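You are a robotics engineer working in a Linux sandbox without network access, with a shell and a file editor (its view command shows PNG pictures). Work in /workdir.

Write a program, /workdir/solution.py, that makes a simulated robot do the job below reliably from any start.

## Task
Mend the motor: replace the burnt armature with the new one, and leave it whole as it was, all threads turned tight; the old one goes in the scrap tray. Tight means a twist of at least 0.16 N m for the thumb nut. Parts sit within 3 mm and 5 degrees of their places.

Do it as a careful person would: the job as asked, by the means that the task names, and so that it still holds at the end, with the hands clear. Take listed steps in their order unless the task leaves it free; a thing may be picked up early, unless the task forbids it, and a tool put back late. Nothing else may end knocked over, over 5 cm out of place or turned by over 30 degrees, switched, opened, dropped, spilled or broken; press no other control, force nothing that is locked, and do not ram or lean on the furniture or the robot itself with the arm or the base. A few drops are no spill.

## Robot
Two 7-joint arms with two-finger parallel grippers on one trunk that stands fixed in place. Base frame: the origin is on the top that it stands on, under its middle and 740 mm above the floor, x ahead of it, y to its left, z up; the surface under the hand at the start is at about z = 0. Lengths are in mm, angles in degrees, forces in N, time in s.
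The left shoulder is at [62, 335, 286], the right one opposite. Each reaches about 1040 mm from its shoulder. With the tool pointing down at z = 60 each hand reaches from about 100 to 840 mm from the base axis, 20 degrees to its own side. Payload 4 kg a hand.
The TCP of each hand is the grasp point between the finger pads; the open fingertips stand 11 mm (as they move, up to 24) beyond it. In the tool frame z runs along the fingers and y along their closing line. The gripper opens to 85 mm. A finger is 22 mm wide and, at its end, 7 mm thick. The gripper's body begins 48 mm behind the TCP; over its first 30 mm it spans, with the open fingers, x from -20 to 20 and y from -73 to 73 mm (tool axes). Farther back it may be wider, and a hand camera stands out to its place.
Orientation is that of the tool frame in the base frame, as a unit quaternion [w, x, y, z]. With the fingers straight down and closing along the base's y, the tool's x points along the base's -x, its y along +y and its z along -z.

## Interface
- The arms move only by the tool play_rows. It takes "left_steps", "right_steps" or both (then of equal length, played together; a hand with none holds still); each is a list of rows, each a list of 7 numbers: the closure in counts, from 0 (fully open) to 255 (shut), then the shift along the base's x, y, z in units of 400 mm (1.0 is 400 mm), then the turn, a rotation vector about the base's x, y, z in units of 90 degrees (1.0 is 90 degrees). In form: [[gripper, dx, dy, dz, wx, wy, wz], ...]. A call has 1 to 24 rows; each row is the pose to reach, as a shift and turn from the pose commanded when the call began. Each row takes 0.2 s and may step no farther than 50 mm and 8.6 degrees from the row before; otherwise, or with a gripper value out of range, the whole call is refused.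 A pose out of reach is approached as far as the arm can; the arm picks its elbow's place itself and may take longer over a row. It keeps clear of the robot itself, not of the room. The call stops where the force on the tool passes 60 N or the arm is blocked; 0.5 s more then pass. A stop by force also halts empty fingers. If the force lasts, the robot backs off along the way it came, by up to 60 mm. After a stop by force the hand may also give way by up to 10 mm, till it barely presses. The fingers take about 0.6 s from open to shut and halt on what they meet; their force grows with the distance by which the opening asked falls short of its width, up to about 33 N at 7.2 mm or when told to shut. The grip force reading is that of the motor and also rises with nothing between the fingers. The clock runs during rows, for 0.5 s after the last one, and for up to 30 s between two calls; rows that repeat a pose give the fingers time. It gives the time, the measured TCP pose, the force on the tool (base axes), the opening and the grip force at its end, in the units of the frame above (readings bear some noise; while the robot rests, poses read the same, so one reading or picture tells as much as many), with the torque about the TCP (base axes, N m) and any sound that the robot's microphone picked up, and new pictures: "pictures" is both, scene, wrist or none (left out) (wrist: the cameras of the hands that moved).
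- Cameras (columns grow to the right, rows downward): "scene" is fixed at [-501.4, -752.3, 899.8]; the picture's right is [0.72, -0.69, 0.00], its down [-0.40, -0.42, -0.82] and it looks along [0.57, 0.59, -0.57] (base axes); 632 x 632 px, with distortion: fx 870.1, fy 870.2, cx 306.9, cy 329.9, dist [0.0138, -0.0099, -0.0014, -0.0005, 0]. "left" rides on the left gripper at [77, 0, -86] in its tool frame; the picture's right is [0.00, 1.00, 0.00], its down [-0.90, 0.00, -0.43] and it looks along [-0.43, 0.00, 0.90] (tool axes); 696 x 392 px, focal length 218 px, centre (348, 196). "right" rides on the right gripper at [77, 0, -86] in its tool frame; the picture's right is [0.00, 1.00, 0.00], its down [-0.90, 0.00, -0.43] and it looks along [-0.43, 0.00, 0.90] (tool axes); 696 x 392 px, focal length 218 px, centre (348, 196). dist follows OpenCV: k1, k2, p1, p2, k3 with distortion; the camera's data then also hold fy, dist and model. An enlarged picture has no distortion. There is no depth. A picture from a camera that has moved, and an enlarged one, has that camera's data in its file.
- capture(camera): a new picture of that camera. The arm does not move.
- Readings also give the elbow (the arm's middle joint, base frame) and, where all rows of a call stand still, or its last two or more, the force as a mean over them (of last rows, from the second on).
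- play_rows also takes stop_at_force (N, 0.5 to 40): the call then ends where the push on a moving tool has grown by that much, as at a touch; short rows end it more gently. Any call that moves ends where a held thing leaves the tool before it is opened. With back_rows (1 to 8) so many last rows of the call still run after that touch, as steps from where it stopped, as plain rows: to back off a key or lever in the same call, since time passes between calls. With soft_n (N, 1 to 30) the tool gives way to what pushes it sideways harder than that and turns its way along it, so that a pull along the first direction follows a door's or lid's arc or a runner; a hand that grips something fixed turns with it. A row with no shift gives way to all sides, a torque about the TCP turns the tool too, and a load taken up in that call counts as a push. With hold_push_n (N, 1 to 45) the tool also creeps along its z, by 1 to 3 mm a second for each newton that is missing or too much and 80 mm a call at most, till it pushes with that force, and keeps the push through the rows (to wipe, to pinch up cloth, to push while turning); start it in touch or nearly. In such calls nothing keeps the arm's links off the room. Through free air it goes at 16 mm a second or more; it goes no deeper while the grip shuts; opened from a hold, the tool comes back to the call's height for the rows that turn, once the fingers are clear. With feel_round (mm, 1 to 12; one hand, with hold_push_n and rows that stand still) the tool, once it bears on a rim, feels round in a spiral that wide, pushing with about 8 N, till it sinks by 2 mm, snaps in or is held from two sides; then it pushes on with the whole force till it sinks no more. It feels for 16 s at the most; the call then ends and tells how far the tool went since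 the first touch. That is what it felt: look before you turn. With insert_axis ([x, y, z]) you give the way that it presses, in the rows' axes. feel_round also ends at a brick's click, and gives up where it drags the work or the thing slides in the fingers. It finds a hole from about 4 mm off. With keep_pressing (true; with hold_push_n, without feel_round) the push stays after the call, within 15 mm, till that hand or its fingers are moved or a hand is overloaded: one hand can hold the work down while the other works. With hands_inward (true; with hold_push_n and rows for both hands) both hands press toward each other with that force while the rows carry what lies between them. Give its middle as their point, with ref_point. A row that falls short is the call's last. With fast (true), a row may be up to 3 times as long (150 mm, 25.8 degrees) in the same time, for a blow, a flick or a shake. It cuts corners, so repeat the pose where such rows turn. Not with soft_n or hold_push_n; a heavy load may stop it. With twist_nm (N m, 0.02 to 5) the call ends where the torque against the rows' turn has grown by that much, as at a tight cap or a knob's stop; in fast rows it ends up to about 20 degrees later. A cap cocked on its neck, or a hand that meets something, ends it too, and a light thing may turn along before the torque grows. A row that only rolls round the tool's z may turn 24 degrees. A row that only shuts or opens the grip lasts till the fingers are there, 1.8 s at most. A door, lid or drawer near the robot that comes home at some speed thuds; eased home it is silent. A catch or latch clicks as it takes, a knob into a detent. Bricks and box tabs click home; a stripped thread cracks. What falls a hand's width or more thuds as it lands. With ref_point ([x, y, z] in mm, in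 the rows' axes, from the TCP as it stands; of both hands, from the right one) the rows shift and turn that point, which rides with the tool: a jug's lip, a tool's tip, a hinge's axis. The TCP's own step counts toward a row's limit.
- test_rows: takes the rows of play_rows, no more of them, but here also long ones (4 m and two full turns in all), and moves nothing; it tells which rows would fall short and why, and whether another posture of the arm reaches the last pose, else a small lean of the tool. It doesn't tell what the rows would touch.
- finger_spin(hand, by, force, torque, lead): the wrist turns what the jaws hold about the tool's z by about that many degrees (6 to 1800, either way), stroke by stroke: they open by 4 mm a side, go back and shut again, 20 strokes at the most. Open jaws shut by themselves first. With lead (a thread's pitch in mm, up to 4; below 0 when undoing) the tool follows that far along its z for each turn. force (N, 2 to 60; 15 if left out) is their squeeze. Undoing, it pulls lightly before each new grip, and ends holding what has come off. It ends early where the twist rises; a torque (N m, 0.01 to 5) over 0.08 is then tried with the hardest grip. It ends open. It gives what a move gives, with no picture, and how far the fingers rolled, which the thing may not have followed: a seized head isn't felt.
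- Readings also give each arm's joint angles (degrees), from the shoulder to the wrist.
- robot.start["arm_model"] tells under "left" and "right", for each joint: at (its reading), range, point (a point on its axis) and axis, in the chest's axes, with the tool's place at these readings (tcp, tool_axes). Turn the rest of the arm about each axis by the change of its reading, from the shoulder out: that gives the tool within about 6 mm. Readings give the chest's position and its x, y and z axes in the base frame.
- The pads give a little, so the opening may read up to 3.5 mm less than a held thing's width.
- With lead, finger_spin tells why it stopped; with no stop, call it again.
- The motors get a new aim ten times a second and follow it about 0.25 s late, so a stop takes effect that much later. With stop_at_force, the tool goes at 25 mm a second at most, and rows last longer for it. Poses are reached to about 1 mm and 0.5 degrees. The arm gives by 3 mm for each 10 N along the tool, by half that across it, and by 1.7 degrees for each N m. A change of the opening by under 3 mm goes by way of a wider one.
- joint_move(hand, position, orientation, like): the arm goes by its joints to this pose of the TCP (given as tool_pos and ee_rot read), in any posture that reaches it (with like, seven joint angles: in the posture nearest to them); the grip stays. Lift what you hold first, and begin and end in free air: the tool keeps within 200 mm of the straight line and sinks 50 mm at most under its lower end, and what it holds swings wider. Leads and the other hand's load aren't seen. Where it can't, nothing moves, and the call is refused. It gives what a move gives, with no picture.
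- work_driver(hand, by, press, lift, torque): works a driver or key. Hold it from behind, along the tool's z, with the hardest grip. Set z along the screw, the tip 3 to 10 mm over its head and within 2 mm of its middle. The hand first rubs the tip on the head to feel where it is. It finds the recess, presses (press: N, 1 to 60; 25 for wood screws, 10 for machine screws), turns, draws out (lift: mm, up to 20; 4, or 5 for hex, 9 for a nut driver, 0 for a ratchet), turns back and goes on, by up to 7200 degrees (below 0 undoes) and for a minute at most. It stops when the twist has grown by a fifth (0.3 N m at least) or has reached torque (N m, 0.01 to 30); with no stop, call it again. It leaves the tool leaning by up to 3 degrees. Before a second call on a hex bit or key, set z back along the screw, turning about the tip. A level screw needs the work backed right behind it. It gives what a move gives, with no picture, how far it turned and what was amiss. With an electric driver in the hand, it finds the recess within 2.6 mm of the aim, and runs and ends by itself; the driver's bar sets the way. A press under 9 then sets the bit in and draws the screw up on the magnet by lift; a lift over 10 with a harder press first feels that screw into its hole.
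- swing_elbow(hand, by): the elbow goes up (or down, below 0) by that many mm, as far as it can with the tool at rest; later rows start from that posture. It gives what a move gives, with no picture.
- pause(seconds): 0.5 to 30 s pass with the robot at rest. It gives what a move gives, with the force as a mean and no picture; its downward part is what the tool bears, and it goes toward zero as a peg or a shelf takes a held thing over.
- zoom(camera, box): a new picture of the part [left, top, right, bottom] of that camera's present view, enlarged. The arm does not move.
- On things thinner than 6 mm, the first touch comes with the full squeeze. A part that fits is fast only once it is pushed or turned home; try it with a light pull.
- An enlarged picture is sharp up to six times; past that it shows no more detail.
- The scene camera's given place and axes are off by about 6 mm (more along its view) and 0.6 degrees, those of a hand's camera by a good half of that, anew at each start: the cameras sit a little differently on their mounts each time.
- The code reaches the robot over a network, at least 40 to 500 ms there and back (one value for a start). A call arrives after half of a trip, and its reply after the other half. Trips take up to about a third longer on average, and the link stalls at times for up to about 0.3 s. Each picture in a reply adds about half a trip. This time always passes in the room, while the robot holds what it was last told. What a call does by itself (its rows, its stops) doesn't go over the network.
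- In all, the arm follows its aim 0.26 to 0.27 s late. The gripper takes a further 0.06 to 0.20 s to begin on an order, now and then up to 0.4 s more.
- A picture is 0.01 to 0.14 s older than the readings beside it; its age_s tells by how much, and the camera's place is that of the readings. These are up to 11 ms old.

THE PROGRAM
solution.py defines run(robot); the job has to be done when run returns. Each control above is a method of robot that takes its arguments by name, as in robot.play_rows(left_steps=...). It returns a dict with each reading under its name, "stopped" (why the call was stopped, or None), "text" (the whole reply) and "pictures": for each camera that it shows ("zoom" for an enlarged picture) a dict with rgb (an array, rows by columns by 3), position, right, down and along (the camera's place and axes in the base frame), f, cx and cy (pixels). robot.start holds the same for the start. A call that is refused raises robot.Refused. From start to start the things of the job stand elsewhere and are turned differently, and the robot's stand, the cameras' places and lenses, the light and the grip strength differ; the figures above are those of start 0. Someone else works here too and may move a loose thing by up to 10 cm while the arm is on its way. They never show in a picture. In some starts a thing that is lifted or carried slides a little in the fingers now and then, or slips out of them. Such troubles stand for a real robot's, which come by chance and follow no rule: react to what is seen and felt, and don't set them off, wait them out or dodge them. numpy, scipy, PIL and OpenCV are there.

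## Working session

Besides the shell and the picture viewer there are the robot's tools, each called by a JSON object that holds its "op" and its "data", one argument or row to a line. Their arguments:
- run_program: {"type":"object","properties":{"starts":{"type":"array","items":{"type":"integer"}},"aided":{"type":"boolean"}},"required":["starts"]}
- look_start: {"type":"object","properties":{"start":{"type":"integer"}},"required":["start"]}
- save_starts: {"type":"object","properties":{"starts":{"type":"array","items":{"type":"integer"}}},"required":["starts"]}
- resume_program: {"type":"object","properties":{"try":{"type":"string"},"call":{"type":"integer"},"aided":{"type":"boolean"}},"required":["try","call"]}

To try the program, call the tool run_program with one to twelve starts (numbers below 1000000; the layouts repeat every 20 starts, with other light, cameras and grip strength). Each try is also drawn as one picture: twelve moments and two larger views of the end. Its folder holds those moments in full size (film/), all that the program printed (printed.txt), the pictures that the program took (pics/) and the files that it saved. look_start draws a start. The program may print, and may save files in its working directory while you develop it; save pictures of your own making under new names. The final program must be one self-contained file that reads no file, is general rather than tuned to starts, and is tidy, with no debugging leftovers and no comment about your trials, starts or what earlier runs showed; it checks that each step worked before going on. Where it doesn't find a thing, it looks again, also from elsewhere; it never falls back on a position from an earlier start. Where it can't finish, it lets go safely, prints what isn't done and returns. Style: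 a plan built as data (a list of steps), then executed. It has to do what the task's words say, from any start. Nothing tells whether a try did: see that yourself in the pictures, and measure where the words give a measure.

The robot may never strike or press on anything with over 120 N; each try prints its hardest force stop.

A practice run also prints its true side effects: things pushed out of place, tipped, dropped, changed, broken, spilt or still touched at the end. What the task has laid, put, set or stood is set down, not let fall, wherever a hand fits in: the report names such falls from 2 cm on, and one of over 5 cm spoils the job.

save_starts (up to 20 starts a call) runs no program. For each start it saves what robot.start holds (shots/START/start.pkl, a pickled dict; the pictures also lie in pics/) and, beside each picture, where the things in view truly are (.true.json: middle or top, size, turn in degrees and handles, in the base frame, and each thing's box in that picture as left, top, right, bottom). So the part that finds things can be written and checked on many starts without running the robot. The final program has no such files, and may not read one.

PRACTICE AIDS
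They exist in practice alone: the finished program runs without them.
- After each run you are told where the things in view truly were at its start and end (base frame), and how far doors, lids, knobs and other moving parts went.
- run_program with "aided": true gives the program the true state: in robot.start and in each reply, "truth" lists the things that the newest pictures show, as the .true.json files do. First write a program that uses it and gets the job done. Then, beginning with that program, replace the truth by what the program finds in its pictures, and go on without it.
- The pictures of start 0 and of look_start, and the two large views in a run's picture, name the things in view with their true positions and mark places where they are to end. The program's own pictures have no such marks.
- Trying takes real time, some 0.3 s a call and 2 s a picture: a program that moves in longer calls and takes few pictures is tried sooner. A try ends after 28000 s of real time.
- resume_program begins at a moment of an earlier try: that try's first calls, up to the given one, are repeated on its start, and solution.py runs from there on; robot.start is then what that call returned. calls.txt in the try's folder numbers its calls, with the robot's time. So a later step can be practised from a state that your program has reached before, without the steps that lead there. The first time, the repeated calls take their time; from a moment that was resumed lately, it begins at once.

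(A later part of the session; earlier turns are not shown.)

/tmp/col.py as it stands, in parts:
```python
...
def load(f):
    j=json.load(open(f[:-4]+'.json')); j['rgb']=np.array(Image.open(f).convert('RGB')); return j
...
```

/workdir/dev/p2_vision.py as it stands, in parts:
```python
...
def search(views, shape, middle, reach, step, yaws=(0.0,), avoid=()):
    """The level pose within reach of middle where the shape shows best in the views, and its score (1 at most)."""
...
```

```bash
cd /workdir; cat dev/lab.py dev/mont.py dev/tight.py; ls runs | tail -30; ls runs/017_start41; nproc
```

```text
import json,glob,pickle,sys,os
import numpy as np
from PIL import Image, ImageDraw
src=''.join(open('/workdir/dev/'+f).read() for f in ('p1_motion.py','p2_vision.py','p3_job.py') if os.path.exists('/workdir/dev/'+f))
exec(compile(src,'/workdir/solution.py','exec'),globals())
NOMINAL=np.r_[77,0,-86,Rotation.from_matrix(np.array([[0,1,0],[-0.9026,0,-0.4305],[-0.4305,0,0.9026]]).T).as_rotvec(degrees=True)]
class FakeArm:
    def __init__(s,side='right'): s.side=side; s.mount=NOMINAL.copy()
def mkview(f,arm,pos=None,quat=None):
    p=loadpic(f)
    if pos is None:
        arm.turn=Rotation.from_matrix(np.array([p[k] for k in('right','down','along')]).T)*Rotation.from_rotvec(NOMINAL[3:],degrees=True).inv()
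        arm.pos=np.array(p['position'])-arm.turn.apply(NOMINAL[:3])
    else: arm.pos,arm.turn=np.array(pos),Rotation.from_quat(quat)
    return View(p,arm)
def loadpic(f):
    j=json.load(open(f[:-4]+'.json')); j['rgb']=np.array(Image.open(f).convert('RGB')); return j
def draw(view,items,scale=1):
    im=Image.fromarray(np.clip(view.rgb,0,255).astype(np.uint8)); im=im.resize((int(im.width*scale),int(im.height*scale)),Image.LANCZOS); d=ImageDraw.Draw(im)
    for pose,edges in items:
        for u,v in (view.project(placed(pose,edges[:,:3]))+0.5)*scale: d.ellipse([u-1.2,v-1.2,u+.7,v+.7],fill=(255,0,255))
    return im
def sheet(ims,out,cols=2):
    w=max(i.width for i in ims);h=max(i.height for i in ims); W=Image.new('RGB',(w*cols,h*((len(ims)+cols-1)//cols)))
    for k,i in enumerate(ims): W.paste(i,(k%cols*w,k//cols*h))
    W.save(out)
def runviews(d):
    rec=pickle.load(open(d+'/views.pkl','rb')); fs=sorted(glob.glob(d+'/pics/*_zoom.png')); out=[]
    for (n,side,pos,q,mount),f in zip(rec,fs):
        A=FakeArm(side); A.mount=mount; v=mkview(f,A,pos,q); v.n=n; v.file=f; out.append(v)
    return out
np.set_printoptions(precision=2,suppress=True,linewidth=170)
import sys
from PIL import Image, ImageDraw
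def mont(files,out,cols=2,scale=1.0):
    ims=[Image.open(f).convert('RGB') for f in files]
    ims=[i.resize((int(i.width*scale),int(i.height*scale)),Image.LANCZOS) for i in ims]
    w=max(i.width for i in ims); 
    rows=[ims[k:k+cols] for k in range(0,len(ims),cols)]
    H=sum(max(i.height for i in r) for r in rows)
    W=Image.new('RGB',(w*cols,H)); y=0;k=0
    for r in rows:
        for j,i in enumerate(r):
            W.paste(i,(j*w,y)); ImageDraw.Draw(W).text((j*w+3,y+3),'/'.join(files[k].split('/')[-3::2]),fill=(255,255,0)); k+=1
        y+=max(i.height for i in r)
    W.save(out)
if __name__=='__main__':
    mont(sys.argv[4:],sys.argv[1],int(sys.argv[2]),float(sys.argv[3]))
import re,sys
for d in sys.argv[1:]:
    L=open(d+'/log.txt').read().split('\n'); mode=None; out=[]
    for i,l in enumerate(L):
        m=re.search(r'== (\w+) \[.(\w+)?',l)
        if m and m[1] in('tighten','screw_on','clear','unscrew'):
            if out: print(d[-7:],' '.join(out)); out=[]
            mode=m[1]; which=m[2]
        m=re.search(r'play_ r (\d+).* \[(.*?)\] F .* T \[.*?, .*?, (.*?)\] gap (\S+) (\S+) J',l)
        if m and (mode=='tighten' or (mode=='screw_on' and 'torque' in l)) and float(m[5])>10:
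            y=float(m[2].split(',')[1]); yaw=''
            for k in L[i+1:i+9]:
                t=re.search(r'T thumb nut \[(.*?)\] (\S+)',k)
                if t and abs(float(t[1].split(',')[1])-y)<5 and k.split()[0]==l.split()[0]: yaw=t[2][:-2]
            out.append(f'{m[3]}@{yaw}'+(f'(stop {m[5]}N)' if 'torque' in l else ''))
014_start24
014_start25
014_start26
014_start27
014_start28
014_start29
014_start30
014_start31
015_start32
015_start33
015_start34
015_start35
015_start36
015_start37
015_start38
015_start46
016_start32
016_start33
017_start40
017_start41
017_start42
017_start43
017_start44
017_start45
017_start47
017_start48
017_start49
017_start50
017_start51
017_start54
calls.txt
film
film.png
log.txt
pics
printed.txt
solution.py
views.pkl
2
```

```bash
cd /workdir && for s in 40 41 42 43 44 45 47 48 49 50 51 54; do echo "--- $s"; cat runs/017_start$s/printed.txt; done; for s in 40 42 44 45 47 48 49 50 51 54; do python3 dev/tight.py runs/017_start$s | cut -c1-250; done
```

```text
--- 40
set the first nut on its stud: the right hand met something on its way
set the first nut on its stud: the first nut slipped out of the fingers
The motor is mended.
--- 41
find the tray and the new armature: it found no way there; nothing moved
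find the tray and the new armature: it found no way there; nothing moved
find the tray and the new armature: it found no way there; nothing moved
Not done: find the tray and the new armature; unscrew the first nut; lay the first nut aside; unscrew the second nut; lay the second nut aside; lay the end bracket aside; look over the bench; put the burnt armature in the tray; put the new armature in; put the end bracket on; set the first nut on its stud; tighten the first nut; set the second nut on its stud; tighten the second nut; take the hands away
--- 42
put the new armature in: the left hand met something on its way
put the new armature in: the new armature slipped out of the fingers
The motor is mended.
--- 43
put the new armature in: the right arm fell short of its aim
put the new armature in: the right arm fell short of its aim
put the new armature in: the right arm fell short of its aim
Not done: put the new armature in; put the end bracket on; set the first nut on its stud; tighten the first nut; set the second nut on its stud; tighten the second nut; take the hands away
--- 44
The motor is mended.
--- 45
The motor is mended.
--- 47
The motor is mended.
--- 48
The motor is mended.
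--- 49
The motor is mended.
--- 50
The motor is mended.
--- 51
The motor is mended.
--- 54
unscrew the second nut: the second nut sticks in the motor
The motor is mended.
start40 -0.01@169 0.03@-72 0.01@-73 0.0@46 0.01@46 0.01@166 0.0@165 0.0@-75 0.04@-76 -0.02@44 0.01@44 -0.02@164 0.0@163 -0.04@-77 -0.01@-77 0.01@43 -0.03@43 0.04@163 -0.03@163 -0.06@155(stop 40.1N) 0.02@155 0.08@155 0.19@155 0.22@152 0.28@149 -0.03@1
start40 0.0@21 0.01@141 0.01@141 0.02@-99 0.04@-100 0.01@20 0.02@20 0.02@140 0.02@140 0.0@-101 0.04@-100 -0.04@20 -0.01@20 0.02@139 0.04@139 -0.03@-101 0.04@-101 0.07@19 0.01@19 -0.1@9(stop 40.0N) -0.04@9 0.22@6 0.16@5 0.15@5 0.26@4 0.2@1 0.29@-1 0.3
start42 0.01@28 -0.01@146 0.04@146 0.0@-94 0.04@-95 0.0@25 -0.02@24 0.02@144 0.02@144 0.02@-97 -0.01@-97 0.04@23 0.03@23 -0.03@143 0.0@143 0.03@-98 -0.01@-98 0.03@22 0.04@22 -0.21@11(stop 30.7N) -0.01@11 0.08@11 0.07@11 0.18@11 0.2@8 0.06@5 0.36@3 0.
start42 -0.01@13 -0.01@134 0.01@133 0.01@-106 0.03@-106 0.02@14 0.02@14 0.03@134 0.03@134 0.03@-107 0.03@-107 0.01@13 -0.05@13 0.06@133 0.02@133 0.02@-106 0.01@-107 0.04@13 0.06@13 -0.09@-1(stop 30.6N) 0.01@-1 0.21@-4 0.29@-8
start44 0.01@23 -0.04@143 0.01@143 -0.02@-97 0.03@-97 0.01@22 0.0@23 0.0@142 0.03@142 0.01@-98 0.03@-98 -0.01@22 0.03@22 0.03@142 0.02@142 -0.02@-98 0.01@-98 0.06@22 0.03@22 -0.13@6(stop 39.8N) -0.01@6 0.19@6 0.07@6 0.01@6 0.1@6 0.24@4 0.15@1 0.31@-1
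start44 -0.01@28 -0.01@148 0.02@148 0.0@-93 0.04@-93 0.0@27 -0.01@27 -0.01@146 0.02@146 0.0@-94 0.03@-94 -0.03@26 0.01@26 -0.03@146 0.02@146 0.01@-94 -0.01@-95 0.08@25 0.11@25 -0.19@12(stop 39.9N) -0.05@12 0.15@12 0.07@12 0.09@12 0.15@11 0.12@8 0.29@
start45 0.01@23 -0.01@142 0.03@142 -0.05@-98 0.02@-98 0.01@22 0.04@22 0.01@141 0.0@141 0.01@-99 0.04@-99 0.01@21 0.03@21 0.0@142 -0.02@142 -0.01@-98 -0.01@-98 0.09@22 0.04@22 -0.12@6(stop 30.4N) -0.07@7 0.15@6 0.13@6 0.02@6 0.15@6 0.25@4 0.33@2 0.0@1
start45 -0.01@45 0.01@166 0.04@165 0.01@-74 0.06@-75 -0.02@46 0.05@46 0.03@166 0.03@166 -0.01@-73 0.01@-73 0.02@48 -0.03@48 0.0@170 -0.02@170 0.01@-69 0.05@-69 0.06@53 -0.01@53 -0.09@30(stop 30.9N) -0.07@30 0.1@27 0.28@23 0.37@20
start47 0.0@29 -0.01@149 0.0@149 0.0@-92 0.08@-92 0.01@28 0.0@28 -0.02@147 0.02@147 0.03@-94 0.0@-94 -0.04@26 0.03@26 -0.01@146 -0.01@146 0.01@-95 -0.01@-95 0.07@25 0.02@25 -0.18@8(stop 41.7N) -0.15@8 0.17@8 0.17@8 0.15@8 0.19@8 0.39@5 0.01@15 -0.02@
start47 0.0@26 -0.01@146 -0.02@146 0.03@-95 0.01@-95 -0.01@25 0.02@25 0.0@145 0.01@145 0.03@-96 0.03@-95 -0.04@25 0.02@25 -0.04@144 -0.01@145 0.06@-95 0.01@-95 0.08@24 0.03@24 -0.12@13(stop 42.4N) 0.01@13 0.2@9 0.26@7 0.17@7 0.1@7 0.2@6 0.35@4
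start48 0.01@21 0.03@140 -0.02@140 -0.01@-100 0.0@-100 0.0@19 0.02@19 0.04@139 0.03@139 -0.01@-102 0.01@-102 0.03@18 0.02@18 0.0@138 0.01@138 0.03@-102 0.0@-102 0.12@18 0.06@18 -0.19@8(stop 37.0N) -0.04@8 0.11@8 0.04@8 0.2@7 0.2@5 0.33@2 -0.01@-29 0.
start48 0.02@25 0.03@144 -0.02@144 0.0@-96 0.0@-96 0.02@24 0.02@24 0.02@143 0.04@143 0.01@-97 0.01@-97 0.03@23 0.02@23 0.04@143 0.01@143 0.01@-97 0.03@-97 0.06@23 0.04@23 -0.08@8(stop 36.9N) -0.01@8 0.15@8 0.13@8 0.07@8 0.1@8 0.23@5 0.04@2 0.29@0 0.3
start49 -0.04@158 0.03@-81 -0.01@-81 -0.01@39 0.01@39 -0.03@161 -0.02@161 -0.02@-79 0.01@-79 0.0@42 0.05@41 0.04@162 0.01@162 -0.03@-78 -0.04@-78 -0.01@42 0.02@42 0.02@162 0.04@162 -0.17@142(stop 31.7N) -0.05@142 0.23@139 0.29@137 0.0@55 -0.02@55 0.0
start49 0.0@47 -0.02@168 0.01@168 0.01@-72 -0.01@-72 -0.02@48 0.01@49 0.02@169 0.03@168 0.01@-71 -0.01@-71 0.0@49 0.01@49 -0.01@169 -0.01@169 0.03@-72 -0.01@-72 0.02@48 0.04@48 -0.11@34(stop 31.8N) -0.03@34 0.21@31 0.24@30 0.15@30 0.12@30 0.12@30 0.1
start50 -0.01@155 0.0@-85 0.05@-86 -0.01@35 0.04@35 0.01@155 0.0@155 0.04@-85 0.01@-85 -0.04@35 0.0@35 0.01@156 0.05@156 0.0@-83 0.0@-83 -0.03@37 0.05@38 0.06@159 -0.01@159 -0.12@143(stop 39.8N) -0.03@143 0.13@139 0.25@136 0.25@133 0.0@60 0.0@60 -0.0
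start50 -0.03@-39 0.01@81 -0.02@80 0.01@-159 0.0@-160 0.0@-40 0.03@-40 0.02@80 0.02@80 0.0@-160 0.01@-160 -0.02@-40 0.02@-40 -0.01@80 -0.01@80 0.03@-160 -0.01@-160 0.08@-40 -0.01@-41 -0.16@-53(stop 39.3N) -0.01@-53 0.15@-55 0.1@-55 0.04@-55 0.14@-56 
start51 -0.02@147 0.02@-93 0.05@-94 -0.01@26 0.02@26 0.01@145 -0.02@145 -0.01@-96 0.01@-95 -0.04@24 0.0@24 -0.02@143 0.02@143 0.03@-97 0.05@-98 0.04@21 -0.03@20 0.06@140 0.08@139 -0.11@129(stop 41.8N) -0.05@129 0.14@129 0.25@128 0.26@125 0.02@24 0.02
start51 0.0@29 0.0@148 0.0@148 -0.05@-92 0.04@-93 -0.02@26 0.01@26 0.03@144 -0.02@144 -0.03@-97 0.03@-97 0.0@23 0.04@22 -0.01@141 0.0@141 0.0@-99 -0.02@-99 0.08@21 0.05@21 -0.2@12(stop 41.4N) -0.04@12 0.03@12 0.15@12 0.19@10 0.32@7
start54 0.01@22 0.02@142 0.01@141 0.02@-99 0.0@-100 0.0@20 0.02@20 0.01@139 0.01@139 -0.01@-101 0.02@-101 0.01@19 0.01@19 -0.01@139 -0.04@139 -0.01@-101 0.01@-101 0.04@19 0.05@18 -0.09@9(stop 39.5N) -0.08@9 0.03@9 0.1@9 0.2@8 0.26@5 0.27@2 -0.02@108 
start54 -0.01@12 0.02@132 0.03@132 -0.01@-108 0.03@-108 0.04@12 0.02@12 0.03@133 0.04@133 0.04@-107 0.04@-107 -0.01@13 0.03@13 0.05@132 -0.06@132 0.02@-108 -0.01@-107 0.03@13 0.0@12 -0.15@-2(stop 39.7N) -0.02@-2 0.17@-5 0.29@-9 0.37@-13
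```

```bash
cd /workdir && for s in 49 51; do echo "--- $s"; grep -E "==|!!" runs/017_start$s/log.txt | grep -vE "sight|carry|let_go|comes_off" | cut -c1-80 | tr '\n' ';' | sed 's/  */ /g' ; echo; done; ls shots | head -30; python3 - <<'E'
import json,glob
for s in (9,11):
    f=glob.glob(f'/workdir/shots/{s}/pics/*scene.true.json')
    j=json.load(open(f[0]))
    for t in (j if isinstance(j,list) else j.get('things',j)): print(s,{k:v for k,v in t.items() if k not in('box',)})
E
```

```text
--- 49
 0 0.0 == find_motor []; 9 24.6 == gauge ['left']; 22 56.7 == gauge ['right']; 34 82.2 == survey ['new armature']; 42 98.5 == spot_part ['', 'new armature']; 42 98.5 == unscrew ['first nut']; 42 98.5 == come_to_nut ['first nut', '']; 66 201.6 == lift ['right', 'first nut']; 68 203.8 == lay_aside ['first nut']; 68 203.8 == take ['first nut']; 75 218.8 == unscrew ['second nut']; 75 218.8 == come_to_nut ['second nut', '']; 102 333.6 == lift ['right', 'second nut']; 104 335.8 == lay_aside ['second nut']; 104 335.8 == take ['second nut']; 111 349.4 == lay_aside ['end bracket']; 111 349.4 == take ['end bracket']; 111 349.4 == approach ['end bracket']; 112 351.9 == lower_round ['right', 'end bracket']; 124 362.2 == lift ['right', 'end bracket']; 133 376.5 == survey ['new armature']; 141 388.8 == spot_part ['', 'new armature']; 141 388.8 == scrap []; 141 388.8 == take ['burnt armature']; 141 388.8 == approach ['burnt armature']; 142 394.5 == lower_round ['right', 'burnt armature']; 149 401.1 == lift ['right', 'burnt armature']; 151 407.5 == way_into_tray ['right', '']; 152 410.6 == tray_in_place ['right']; 154 412.6 == tray_in_place ['right']; 162 428.0 == seat ['new armature']; 162 428.0 == take ['new armature']; 162 428.0 == approach ['new armature']; 164 434.5 == lower_round ['right',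 'new armature']; 171 441.1 == lift ['right', 'new armature']; 182 463.3 == seat ['end bracket']; 182 463.3 == take ['end bracket']; 182 463.3 == approach ['end bracket']; 183 465.6 == lower_round ['right', 'end bracket']; 191 473.2 == lift ['right', 'end bracket']; 200 485.5 == seat ['first nut']; 200 485.5 == take ['first nut']; 200 485.5 == approach ['first nut']; 201 487.7 == lower_round ['right', 'first nut']; 213 499.1 == lift ['right', 'first nut']; 225 513.5 == tighten ['first nut']; 225 513.5 == run_down ['first nut']; 225 513.5 == come_to_nut ['first nut', '']; 254 629.4 == seat ['second nut']; 254 629.4 == take ['second nut']; 254 629.4 == approach ['second nut']; 255 631.7 == lower_round ['right', 'second nut']; 262 638.1 == lift ['right', 'second nut']; 272 651.4 == tighten ['second nut']; 272 651.4 == run_down ['second nut']; 272 651.4 == come_to_nut ['second nut', '']; 308 773.4 == clear [];
--- 51
 0 0.0 == find_motor []; 9 23.5 == gauge ['left']; 22 53.6 == gauge ['right']; 34 78.1 == survey ['new armature']; 42 93.7 == spot_part ['', 'new armature']; 42 93.7 == unscrew ['first nut']; 42 93.7 == come_to_nut ['first nut', '']; 70 197.6 == lift ['right', 'first nut']; 72 199.8 == lay_aside ['first nut']; 72 199.8 == take ['first nut']; 79 214.0 == unscrew ['second nut']; 79 214.0 == come_to_nut ['second nut', '']; 109 329.8 == lift ['right', 'second nut']; 111 331.8 == lay_aside ['second nut']; 111 331.8 == take ['second nut']; 118 346.2 == lay_aside ['end bracket']; 118 346.2 == take ['end bracket']; 118 346.2 == approach ['end bracket']; 119 348.2 == lower_round ['right', 'end bracket']; 126 353.4 == lift ['right', 'end bracket']; 135 367.0 == survey ['new armature']; 143 378.1 == spot_part ['', 'new armature']; 143 378.1 == scrap []; 143 378.1 == take ['burnt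 armature']; 143 378.1 == approach ['burnt armature']; 144 383.5 == lower_round ['right', 'burnt armature']; 156 393.4 == lift ['right', 'burnt armature']; 158 399.6 == way_into_tray ['right', '']; 159 404.1 == tray_in_place ['right']; 161 405.8 == tray_in_place ['right']; 169 420.9 == seat ['new armature']; 169 420.9 == take ['new armature']; 169 420.9 == approach ['new armature']; 171 428.9 == lower_round ['right', 'new armature']; 182 438.4 == lift ['right', 'new armature']; 195 461.8 == seat ['end bracket']; 195 461.8 == take ['end bracket']; 195 461.8 == approach ['end bracket']; 196 463.8 == lower_round ['right', 'end bracket']; 208 474.3 == lift ['right', 'end bracket']; 217 485.9 == seat ['first nut']; 217 485.9 == take ['first nut']; 217 485.9 == approach ['first nut']; 218 487.9 == lower_round ['right', 'first nut']; 226 494.7 == lift ['right', 'first nut']; 236 506.2 == tighten ['first nut']; 236 506.2 == run_down ['first nut']; 236 506.2 == come_to_nut ['first nut', '']; 268 621.2 == seat ['second nut']; 268 621.2 == take ['second nut']; 268 621.2 == approach ['second nut']; 269 623.7 == lower_round ['right', 'second nut']; 276 629.5 == lift ['right', 'second nut']; 285 640.2 == tighten ['second nut']; 285 640.2 == run_down ['second nut']; 285 640.2 == come_to_nut ['second nut', '']; 319 757.6 == clear [];
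0
1
10
11
12
13
14
15
16
17
18
19
2
3
4
5
6
7
8
9
9 {'name': 'new armature', 'centre': [272.0, -138.0, 59.0], 'size': [35.0, 34.0, 118.0], 'yaw': -86.0, 'tilt': 0, 'foot_top_z': [0.0, 118.0]}
9 {'name': 'end bracket', 'centre': [200.0, -60.0, 129.0], 'size': [96.0, 26.0, 14.0], 'yaw': -90.0, 'tilt': 0, 'foot_top_z': [122.0, 136.0]}
9 {'name': 'thumb nut', 'centre': [200.0, -24.0, 139.0], 'size': [24.0, 24.0, 14.0], 'yaw': -90.0, 'tilt': 0, 'foot_top_z': [132.0, 146.0]}
9 {'name': 'thumb nut', 'centre': [200.0, -96.0, 139.0], 'size': [24.0, 24.0, 14.0], 'yaw': -90.0, 'tilt': 0, 'foot_top_z': [132.0, 146.0]}
9 {'name': 'burnt armature', 'centre': [200.0, -60.0, 75.0], 'size': [35.0, 34.0, 118.0], 'yaw': -90.0, 'tilt': 0, 'foot_top_z': [16.0, 134.0]}
9 {'name': 'scrap tray', 'top': [210.0, 120.0, 4.0], 'size': [90.0, 160.0], 'yaw': -115.0}
9 {'name': 'motor leaflet', 'centre': [470.0, -173.0, 133.0], 'size': [420.0, 193.0, 265.0], 'yaw': -89.0, 'tilt': 0, 'foot_top_z': [0.0, 265.0]}
9 {'name': 'drill motor', 'centre': [350.0, 305.0, 53.0], 'size': [49.0, 49.0, 76.0], 'yaw': 90.0, 'tilt': 0, 'foot_top_z': [15.0, 91.0]}
9 {'name': 'wooden armature block', 'centre': [210.0, -215.0, 14.0], 'size': [75.0, 75.0, 27.0], 'yaw': -90.0, 'tilt': 0, 'foot_top_z': [0.0, 27.0]}
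11 {'name': 'new armature', 'centre': [142.0, -79.0, 59.0], 'size': [35.0, 34.0, 118.0], 'yaw': -144.0, 'tilt': 0, 'foot_top_z': [0.0, 118.0]}
11 {'name': 'end bracket', 'centre': [200.0, -60.0, 129.0], 'size': [96.0, 26.0, 14.0], 'yaw': -90.0, 'tilt': 0, 'foot_top_z': [122.0, 136.0]}
11 {'name': 'thumb nut', 'centre': [200.0, -24.0, 139.0], 'size': [24.0, 24.0, 14.0], 'yaw': -90.0, 'tilt': 0, 'foot_top_z': [132.0, 146.0]}
11 {'name': 'thumb nut', 'centre': [200.0, -96.0, 139.0], 'size': [24.0, 24.0, 14.0], 'yaw': -90.0, 'tilt': 0, 'foot_top_z': [132.0, 146.0]}
11 {'name': 'burnt armature', 'centre': [200.0, -60.0, 75.0], 'size': [35.0, 34.0, 118.0], 'yaw': -90.0, 'tilt': 0, 'foot_top_z': [16.0, 134.0]}
11 {'name': 'scrap tray', 'top': [132.0, 119.0, 4.0], 'size': [90.0, 160.0], 'yaw': -75.0}
11 {'name': 'motor leaflet', 'centre': [481.0, -169.0, 133.0], 'size': [420.0, 193.0, 265.0], 'yaw': -79.0, 'tilt': 0, 'foot_top_z': [0.0, 265.0]}
11 {'name': 'wooden armature block', 'centre': [210.0, -215.0, 14.0], 'size': [75.0, 75.0, 27.0], 'yaw': -90.0, 'tilt': 0, 'foot_top_z': [0.0, 27.0]}
11 {'name': 'drill motor', 'centre': [350.0, 305.0, 53.0], 'size': [49.0, 49.0, 76.0], 'yaw': 90.0, 'tilt': 0, 'foot_top_z': [15.0, 91.0]}
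11 {'name': 'planet carrier', 'centre': [270.0, 265.0, 28.0], 'size': [38.0, 38.0, 21.0], 'yaw': 140.0, 'tilt': 0, 'foot_top_z': [17.0, 38.0]}
11 {'name': 'planet carrier', 'centre': [190.0, 265.0, 28.0], 'size': [38.0, 38.0, 21.0], 'yaw': 115.0, 'tilt': 0, 'foot_top_z': [17.0, 38.0]}
```

View /workdir/runs/017_start49/film.png

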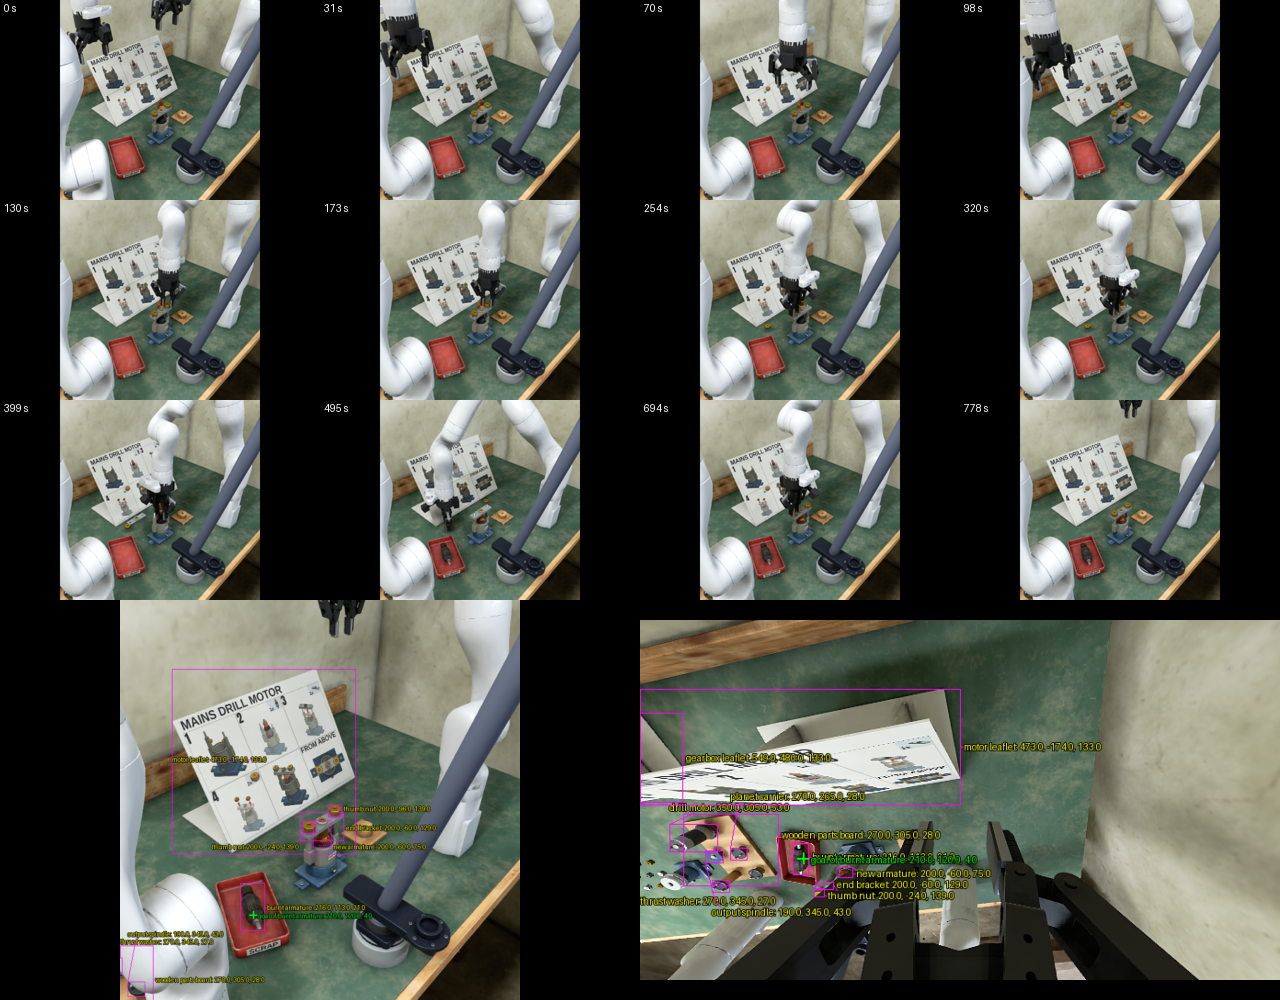

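```bash
cd /workdir && for s in 49 51; do echo "--- $s"; python3 - <<E
import re
for l in open('runs/017_start$s/log.txt'):
    m=re.search(r'(play_|joint) (\w) (\d+).*?\[(.*?)\] F \[(.*?)\] T \[(.*?)\].* J \[(.*?)\]',l)
    if m:
        p=eval(m[4]);f=eval(m[5])
        if p[0]>270 and p[2]<330: print(l.split()[0],m[2],p,f,m[6],m[7])
E
done | cut -c1-170; ls runs/017_start49/pics | head; ls runs/017_start49/pics | grep -c true
```

```text
--- 49
13 l (298.4, -88.4, 310.5) (0.2, -0.2, 0.2) -0.03, -0.03, 0.04 33.0, 32.0, -49.0, 74.0, 24.0, 85.0, 116.0
33 r (285.7, -86.6, 300.2) (-0.9, 0.1, 0.5) 0.01, -0.02, 0.01 10.0, 7.0, -41.0, 102.0, 5.0, 72.0, 110.0
69 r (314.7, -40.7, 190.7) (0.4, -1.1, -0.1) 0.01, 0.03, 0.0 32.0, 20.0, -21.0, 108.0, 9.0, 54.0, 8.0
71 r (335.5, 4.7, 189.8) (-0.5, -0.5, -0.2) 0.0, -0.02, 0.0 36.0, 26.0, -20.0, 98.0, 10.0, 58.0, 6.0
72 r (335.3, 4.7, 41.2) (0.5, -0.7, 0.8) 0.01, -0.01, 0.01 40.0, 40.0, -15.0, 108.0, 17.0, 34.0, -0.0
73 r (334.8, 5.0, 27.9) (0.4, -0.3, 0.5) -0.01, -0.01, 0.03 41.0, 41.0, -14.0, 108.0, 18.0, 32.0, -1.0
74 r (334.8, 5.0, 27.9) (0.2, 0.5, 0.0) 0.0, 0.01, 0.02 41.0, 41.0, -14.0, 108.0, 18.0, 32.0, -1.0
75 r (334.6, 4.4, 190.6) (-0.1, 0.2, -0.3) 0.0, 0.01, 0.01 36.0, 25.0, -21.0, 99.0, 10.0, 58.0, 5.0
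105 r (339.9, -300.2, 190.7) (0.6, 0.3, -0.5) 0.01, 0.02, 0.02 -17.0, 7.0, -25.0, 124.0, 4.0, 50.0, 81.0
107 r (338.9, -249.4, 190.3) (-0.3, -0.3, -0.8) 0.0, 0.01, 0.02 -10.0, 9.0, -28.0, 123.0, 5.0, 50.0, 69.0
108 r (339.7, -251.3, 43.1) (-0.1, 0.5, -0.9) -0.02, -0.01, 0.01 4.0, 30.0, -15.0, 134.0, 24.0, 18.0, 51.0
109 r (340.7, -250.0, 28.9) (-0.2, -0.2, 0.1) 0.0, 0.05, 0.0 7.0, 32.0, -12.0, 135.0, 26.0, 14.0, 49.0
110 r (340.7, -250.0, 28.8) (0.5, 0.4, 0.5) -0.01, 0.0, -0.01 7.0, 32.0, -12.0, 135.0, 26.0, 14.0, 49.0
111 r (340.8, -250.6, 189.9) (0.4, 0.0, 0.0) 0.02, -0.02, 0.01 -12.0, 9.0, -30.0, 123.0, 6.0, 50.0, 69.0
127 r (344.1, -105.8, 185.9) (0.4, -0.1, -0.6) -0.02, 0.0, -0.04 11.0, 20.0, -35.0, 111.0, 14.0, 53.0, 36.0
129 r (344.8, -55.7, 186.3) (-0.6, 0.1, -1.7) -0.01, 0.02, -0.01 19.0, 24.0, -34.0, 106.0, 16.0, 56.0, 29.0
130 r (344.8, -55.2, 38.6) (0.1, -0.1, -1.3) -0.03, 0.0, -0.04 28.0, 39.0, -23.0, 115.0, 28.0, 31.0, 18.0
131 r (345.0, -55.7, 24.9) (-0.3, -0.6, -0.1) -0.02, 0.0, -0.01 28.0, 40.0, -22.0, 116.0, 30.0, 29.0, 17.0
132 r (345.0, -55.8, 24.9) (-0.6, -0.1, 0.1) 0.02, 0.04, -0.01 28.0, 40.0, -22.0, 116.0, 30.0, 29.0, 17.0
133 r (344.0, -55.4, 189.5) (0.2, 0.4, -0.6) -0.02, 0.0, 0.01 19.0, 23.0, -34.0, 106.0, 16.0, 56.0, 30.0
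163 r (272.3, -137.2, 190.1) (0.1, 0.6, -1.2) 0.0, -0.01, 0.0 32.0, 7.0, -12.0, 124.0, 2.0, 49.0, -29.0
164 r (272.5, -138.2, 189.9) (-0.2, -0.8, -0.3) 0.0, 0.06, 0.05 32.0, 7.0, -11.0, 124.0, 2.0, 49.0, -29.0
166 r (271.4, -137.9, 149.4) (-0.1, 0.3, -0.6) 0.0, 0.03, -0.02 32.0, 12.0, -11.0, 128.0, 4.0, 40.0, -31.0
168 r (271.9, -137.6, 111.9) (0.2, 0.9, 0.6) 0.01, 0.01, -0.02 34.0, 17.0, -10.0, 131.0, 6.0, 32.0, -33.0
170 r (271.9, -137.6, 111.9) (0.4, -0.4, 0.1) 0.01, -0.02, 0.0 34.0, 17.0, -10.0, 131.0, 6.0, 32.0, -33.0
171 r (271.9, -137.6, 111.9) (-0.1, 0.8, 0.3) 0.0, 0.01, 0.0 34.0, 17.0, -10.0, 131.0, 6.0, 32.0, -33.0
172 r (271.8, -138.4, 274.1) (-1.0, -0.2, -2.9) -0.04, 0.01, -0.01 30.0, -0.0, -12.0, 113.0, 0.0, 67.0, -27.0
183 r (345.3, -55.3, 189.8) (0.3, 0.4, -0.3) 0.0, 0.0, -0.02 29.0, 21.0, -19.0, 105.0, 8.0, 55.0, 37.0
185 r (344.0, -55.3, 45.4) (0.4, 1.0, -0.5) -0.02, -0.01, 0.0 34.0, 36.0, -14.0, 115.0, 16.0, 30.0, 30.0
187 r (344.4, -55.8, 25.9) (-2.7, 0.2, 3.6) 0.02, -0.05, 0.0 35.0, 39.0, -12.0, 116.0, 17.0, 27.0, 29.0
189 r (344.8, -56.2, 25.7) (-1.5, -0.2, 2.9) 0.02, -0.06, 0.07 35.0, 39.0, -12.0, 116.0, 17.0, 27.0, 30.0
190 r (345.1, -56.7, 25.3) (0.0, 0.0, 0.5) 0.01, 0.03, 0.02 35.0, 39.0, -12.0, 116.0, 17.0, 27.0, 30.0
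191 r (345.1, -56.7, 25.4) (0.7, 0.2, 0.6) -0.06, -0.01, -0.02 35.0, 39.0, -12.0, 116.0, 17.0, 27.0, 30.0
192 r (344.9, -56.5, 187.7) (0.0, 0.6, -0.5) 0.02, 0.03, 0.02 28.0, 21.0, -20.0, 106.0, 9.0, 54.0, 37.0
201 r (335.1, 4.6, 189.5) (0.1, 0.3, -0.2) -0.03, 0.04, 0.01 39.0, 25.0, -16.0, 98.0, 8.0, 58.0, 2.0
203 r (335.5, 5.1, 46.6) (-0.6, 1.0, -1.0) 0.03, 0.0, -0.03 42.0, 39.0, -12.0, 108.0, 13.0, 35.0, -2.0
205 r (335.6, 5.4, 28.0) (0.7, -0.3, -0.4) -0.02, 0.03, -0.01 43.0, 41.0, -11.0, 108.0, 14.0, 32.0, -3.0
207 r (335.1, 5.4, 27.8) (0.0, -0.4, -0.1) -0.01, 0.01, -0.01 43.0, 41.0, -11.0, 108.0, 14.0, 32.0, -3.0
208 r (334.9, 3.9, 27.9) (0.8, -0.4, 0.6) -0.01, 0.02, 0.02 43.0, 41.0, -11.0, 108.0, 14.0, 32.0, -3.0
209 r (334.3, 5.0, 27.9) (-1.1, 0.2, -0.1) 0.02, 0.03, 0.01 43.0, 41.0, -11.0, 108.0, 14.0, 32.0, -3.0
210 r (335.8, 4.6, 27.9) (-0.4, 0.4, 0.4) 0.01, 0.02, -0.02 43.0, 41.0, -11.0, 108.0, 14.0, 32.0, -3.0
211 r (334.9, 5.6, 27.9) (-0.3, 0.6, -0.4) -0.01, 0.01, 0.02 43.0, 41.0, -11.0, 108.0, 14.0, 32.0, -3.0
212 r (335.0, 5.6, 27.8) (0.8, -0.1, -0.3) 0.01, -0.01, -0.03 43.0, 41.0, -11.0, 108.0, 14.0, 32.0, -3.0
213 r (335.0, 5.6, 27.8) (0.0, 0.1, -0.1) 0.02, 0.03, -0.02 43.0, 41.0, -11.0, 108.0, 14.0, 32.0, -3.0
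214 r (334.6, 3.8, 190.6) (0.4, -0.5, -0.9) 0.01, 0.02, 0.03 39.0, 25.0, -16.0, 99.0, 8.0, 58.0, 2.0
255 r (340.7, -249.7, 190.1) (0.1, 0.2, 0.4) -0.01, -0.01, -0.02 5.0, 8.0, -12.0, 123.0, 2.0, 50.0, 57.0
257 r (340.3, -248.9, 46.5) (-0.8, 0.2, -0.1) 0.02, -0.01, -0.04 11.0, 29.0, -6.0, 134.0, 10.0, 18.0, 49.0
259 r (341.0, -250.1, 28.0) (-0.2, -0.1, 0.5) 0.01, -0.03, -0.02 12.0, 32.0, -5.0, 135.0, 12.0, 13.0, 48.0
261 r (340.8, -250.2, 28.0) (0.1, 0.6, 0.3) 0.01, 0.0, 0.02 12.0, 32.0, -5.0, 135.0, 12.0, 13.0, 48.0
262 r (340.8, -250.2, 27.8) (-0.2, 0.2, -0.1) 0.0, 0.03, 0.0 12.0, 32.0, -5.0, 135.0, 12.0, 13.0, 48.0
263 r (341.6, -249.1, 190.4) (0.2, -1.3, -0.9) 0.03, -0.03, -0.02 3.0, 8.0, -14.0, 123.0, 2.0, 50.0, 56.0
--- 51
13 l (292.4, -85.4, 310.3) (-0.6, -0.4, 0.6) 0.0, -0.02, 0.02 32.0, 31.0, -49.0, 75.0, 23.0, 84.0, 116.0
33 r (285.8, -87.3, 300.4) (-0.2, 0.0, 0.2) 0.01, -0.01, -0.02 10.0, 7.0, -41.0, 102.0, 5.0, 73.0, 110.0
73 r (294.6, -9.9, 190.6) (-0.2, 0.7, -1.0) -0.01, 0.03, 0.01 40.0, 21.0, -17.0, 105.0, 7.0, 55.0, -7.0
75 r (325.4, 31.1, 190.1) (1.4, 1.3, -0.2) -0.01, 0.01, -0.01 42.0, 27.0, -17.0, 96.0, 9.0, 59.0, -8.0
76 r (325.4, 31.0, 43.1) (0.2, -0.5, -0.3) 0.01, 0.04, 0.01 45.0, 40.0, -12.0, 105.0, 14.0, 36.0, -12.0
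77 r (324.6, 30.8, 28.9) (0.1, -0.8, 0.1) 0.01, 0.0, -0.02 46.0, 42.0, -12.0, 106.0, 14.0, 34.0, -13.0
78 r (324.6, 30.8, 28.9) (-0.2, -0.1, 0.6) -0.01, 0.0, 0.03 46.0, 42.0, -12.0, 106.0, 14.0, 34.0, -13.0
79 r (324.4, 29.5, 191.1) (-0.5, -0.3, -1.3) 0.01, -0.02, 0.01 42.0, 26.0, -17.0, 96.0, 9.0, 59.0, -8.0
112 r (280.5, 66.0, 189.9) (0.1, -0.1, -1.0) -0.01, 0.01, -0.02 49.0, 27.0, -16.0, 95.0, 9.0, 59.0, -8.0
114 r (304.9, 109.7, 190.2) (1.2, -0.1, -0.7) -0.03, 0.0, 0.01 51.0, 33.0, -16.0, 84.0, 10.0, 64.0, -8.0
115 r (305.3, 110.1, 42.5) (-0.8, -0.3, 0.4) 0.0, 0.0, 0.02 53.0, 45.0, -13.0, 94.0, 13.0, 42.0, -11.0
116 r (304.6, 109.9, 28.7) (0.0, 0.1, 0.8) -0.05, 0.0, -0.01 53.0, 47.0, -12.0, 94.0, 14.0, 41.0, -12.0
117 r (304.7, 110.0, 28.6) (-0.3, -0.3, -0.2) -0.02, -0.02, 0.01 53.0, 47.0, -12.0, 94.0, 14.0, 41.0, -12.0
118 r (305.1, 110.2, 189.5) (0.4, -0.3, -0.8) 0.0, 0.03, 0.02 51.0, 33.0, -16.0, 85.0, 10.0, 63.0, -8.0
129 r (322.8, -142.7, 187.1) (0.0, -0.1, -1.1) 0.0, 0.01, 0.01 22.0, 12.0, -16.0, 118.0, 4.0, 50.0, 30.0
131 r (339.0, -94.8, 186.0) (0.0, -0.2, -0.6) 0.0, 0.0, -0.01 27.0, 17.0, -17.0, 111.0, 6.0, 52.0, 24.0
132 r (339.5, -95.4, 39.0) (-0.8, 0.4, -0.4) 0.0, 0.0, 0.02 32.0, 35.0, -11.0, 121.0, 14.0, 25.0, 16.0
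133 r (339.9, -94.5, 24.4) (0.1, 0.6, 0.2) 0.05, -0.02, 0.02 33.0, 37.0, -10.0, 122.0, 15.0, 23.0, 16.0
134 r (339.9, -94.5, 24.4) (-0.2, 0.5, 0.3) 0.01, 0.01, 0.01 33.0, 37.0, -10.0, 122.0, 15.0, 23.0, 16.0
135 r (339.1, -95.4, 190.2) (0.0, -0.3, 0.3) -0.02, 0.03, 0.0 26.0, 17.0, -18.0, 111.0, 6.0, 53.0, 24.0
196 r (340.0, -94.4, 189.2) (-1.0, -0.6, -0.4) 0.01, -0.03, -0.01 40.0, 16.0, 0.0, 111.0, 0.0, 53.0, 30.0
198 r (339.8, -94.9, 46.8) (0.7, -0.2, 0.8) -0.03, -0.01, -0.02 41.0, 33.0, 1.0, 121.0, -1.0, 26.0, 31.0
200 r (339.0, -95.0, 25.1) (0.9, -0.1, 0.6) 0.0, -0.01, 0.0 41.0, 36.0, 1.0, 122.0, -1.0, 22.0, 31.0
202 r (339.8, -94.0, 25.2) (0.0, 0.7, 0.4) 0.03, 0.0, 0.01 41.0, 36.0, 1.0, 122.0, -1.0, 22.0, 31.0
203 r (340.6, -94.8, 25.3) (-0.4, -0.3, 0.7) 0.04, 0.0, 0.03 40.0, 36.0, 1.0, 122.0, -1.0, 22.0, 31.0
204 r (340.5, -94.8, 25.2) (0.0, -0.8, -0.1) 0.03, 0.01, 0.0 40.0, 36.0, 1.0, 122.0, -1.0, 22.0, 31.0
205 r (339.7, -94.2, 25.2) (0.5, 0.7, 0.1) 0.03, 0.0, 0.0 41.0, 36.0, 1.0, 122.0, -1.0, 22.0, 31.0
206 r (340.7, -94.8, 25.3) (-1.2, 0.7, 0.4) 0.03, 0.04, -0.02 40.0, 36.0, 1.0, 122.0, -1.0, 22.0, 31.0
207 r (340.6, -94.9, 25.2) (-0.4, -0.7, -0.2) 0.02, 0.0, 0.01 40.0, 36.0, 1.0, 122.0, -1.0, 22.0, 31.0
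208 r (340.6, -94.8, 25.3) (0.3, 1.0, 0.0) 0.01, 0.0, 0.0 40.0, 36.0, 1.0, 122.0, -1.0, 22.0, 31.0
209 r (340.0, -95.7, 187.7) (0.3, 0.3, -0.9) -0.03, 0.03, -0.04 40.0, 16.0, -0.0, 112.0, 0.0, 52.0, 30.0
218 r (324.6, 29.2, 189.7) (-0.2, 0.1, 0.3) 0.01, 0.04, 0.01 54.0, 25.0, -0.0, 97.0, 0.0, 58.0, 6.0
220 r (324.3, 31.0, 46.4) (0.5, -0.1, 0.2) 0.01, 0.04, 0.02 54.0, 39.0, 0.0, 105.0, -0.0, 36.0, 6.0
222 r (324.0, 31.5, 28.0) (-0.2, -0.4, -1.0) -0.04, -0.01, 0.05 54.0, 41.0, 0.0, 106.0, -0.0, 33.0, 6.0
224 r (324.9, 31.0, 28.3) (0.0, 0.0, 0.0) 0.02, -0.02, 0.03 54.0, 41.0, 0.0, 106.0, -0.0, 33.0, 6.0
225 r (324.8, 31.0, 28.3) (-0.5, 0.0, 0.5) -0.01, 0.01, 0.0 54.0, 41.0, 0.0, 106.0, -0.0, 33.0, 6.0
226 r (324.7, 31.0, 28.2) (0.3, -0.2, 0.7) 0.01, -0.02, -0.02 54.0, 41.0, 0.0, 106.0, -0.0, 33.0, 6.0
227 r (324.9, 30.8, 191.0) (0.5, -0.8, -0.7) -0.05, 0.0, 0.0 54.0, 25.0, -0.0, 96.0, 0.0, 58.0, 6.0
269 r (305.0, 111.3, 189.0) (1.2, -0.2, 0.1) 0.01, -0.03, 0.02 50.0, 34.0, -18.0, 84.0, 11.0, 64.0, -10.0
271 r (305.0, 109.8, 46.1) (-0.2, 0.6, 0.4) -0.03, 0.02, 0.02 52.0, 45.0, -15.0, 93.0, 15.0, 43.0, -13.0
273 r (304.9, 110.1, 27.8) (0.5, 0.3, 0.1) 0.01, 0.04, 0.01 52.0, 47.0, -14.0, 94.0, 16.0, 41.0, -13.0
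275 r (305.0, 110.1, 28.0) (0.0, -0.4, 0.6) 0.01, -0.01, 0.03 52.0, 47.0, -14.0, 94.0, 16.0, 41.0, -13.0
276 r (305.0, 110.1, 28.0) (0.3, -0.3, 0.6) -0.01, 0.01, 0.02 52.0, 47.0, -14.0, 94.0, 16.0, 41.0, -13.0
277 r (305.4, 109.1, 189.9) (0.5, -0.1, -0.4) -0.01, 0.01, 0.02 50.0, 34.0, -18.0, 85.0, 11.0, 64.0, -9.0
000_left.json
000_left.png
000_right.json
000_right.png
000_scene.json
000_scene.png
007_zoom.json
007_zoom.png
009_zoom.json
009_zoom.png
0
```

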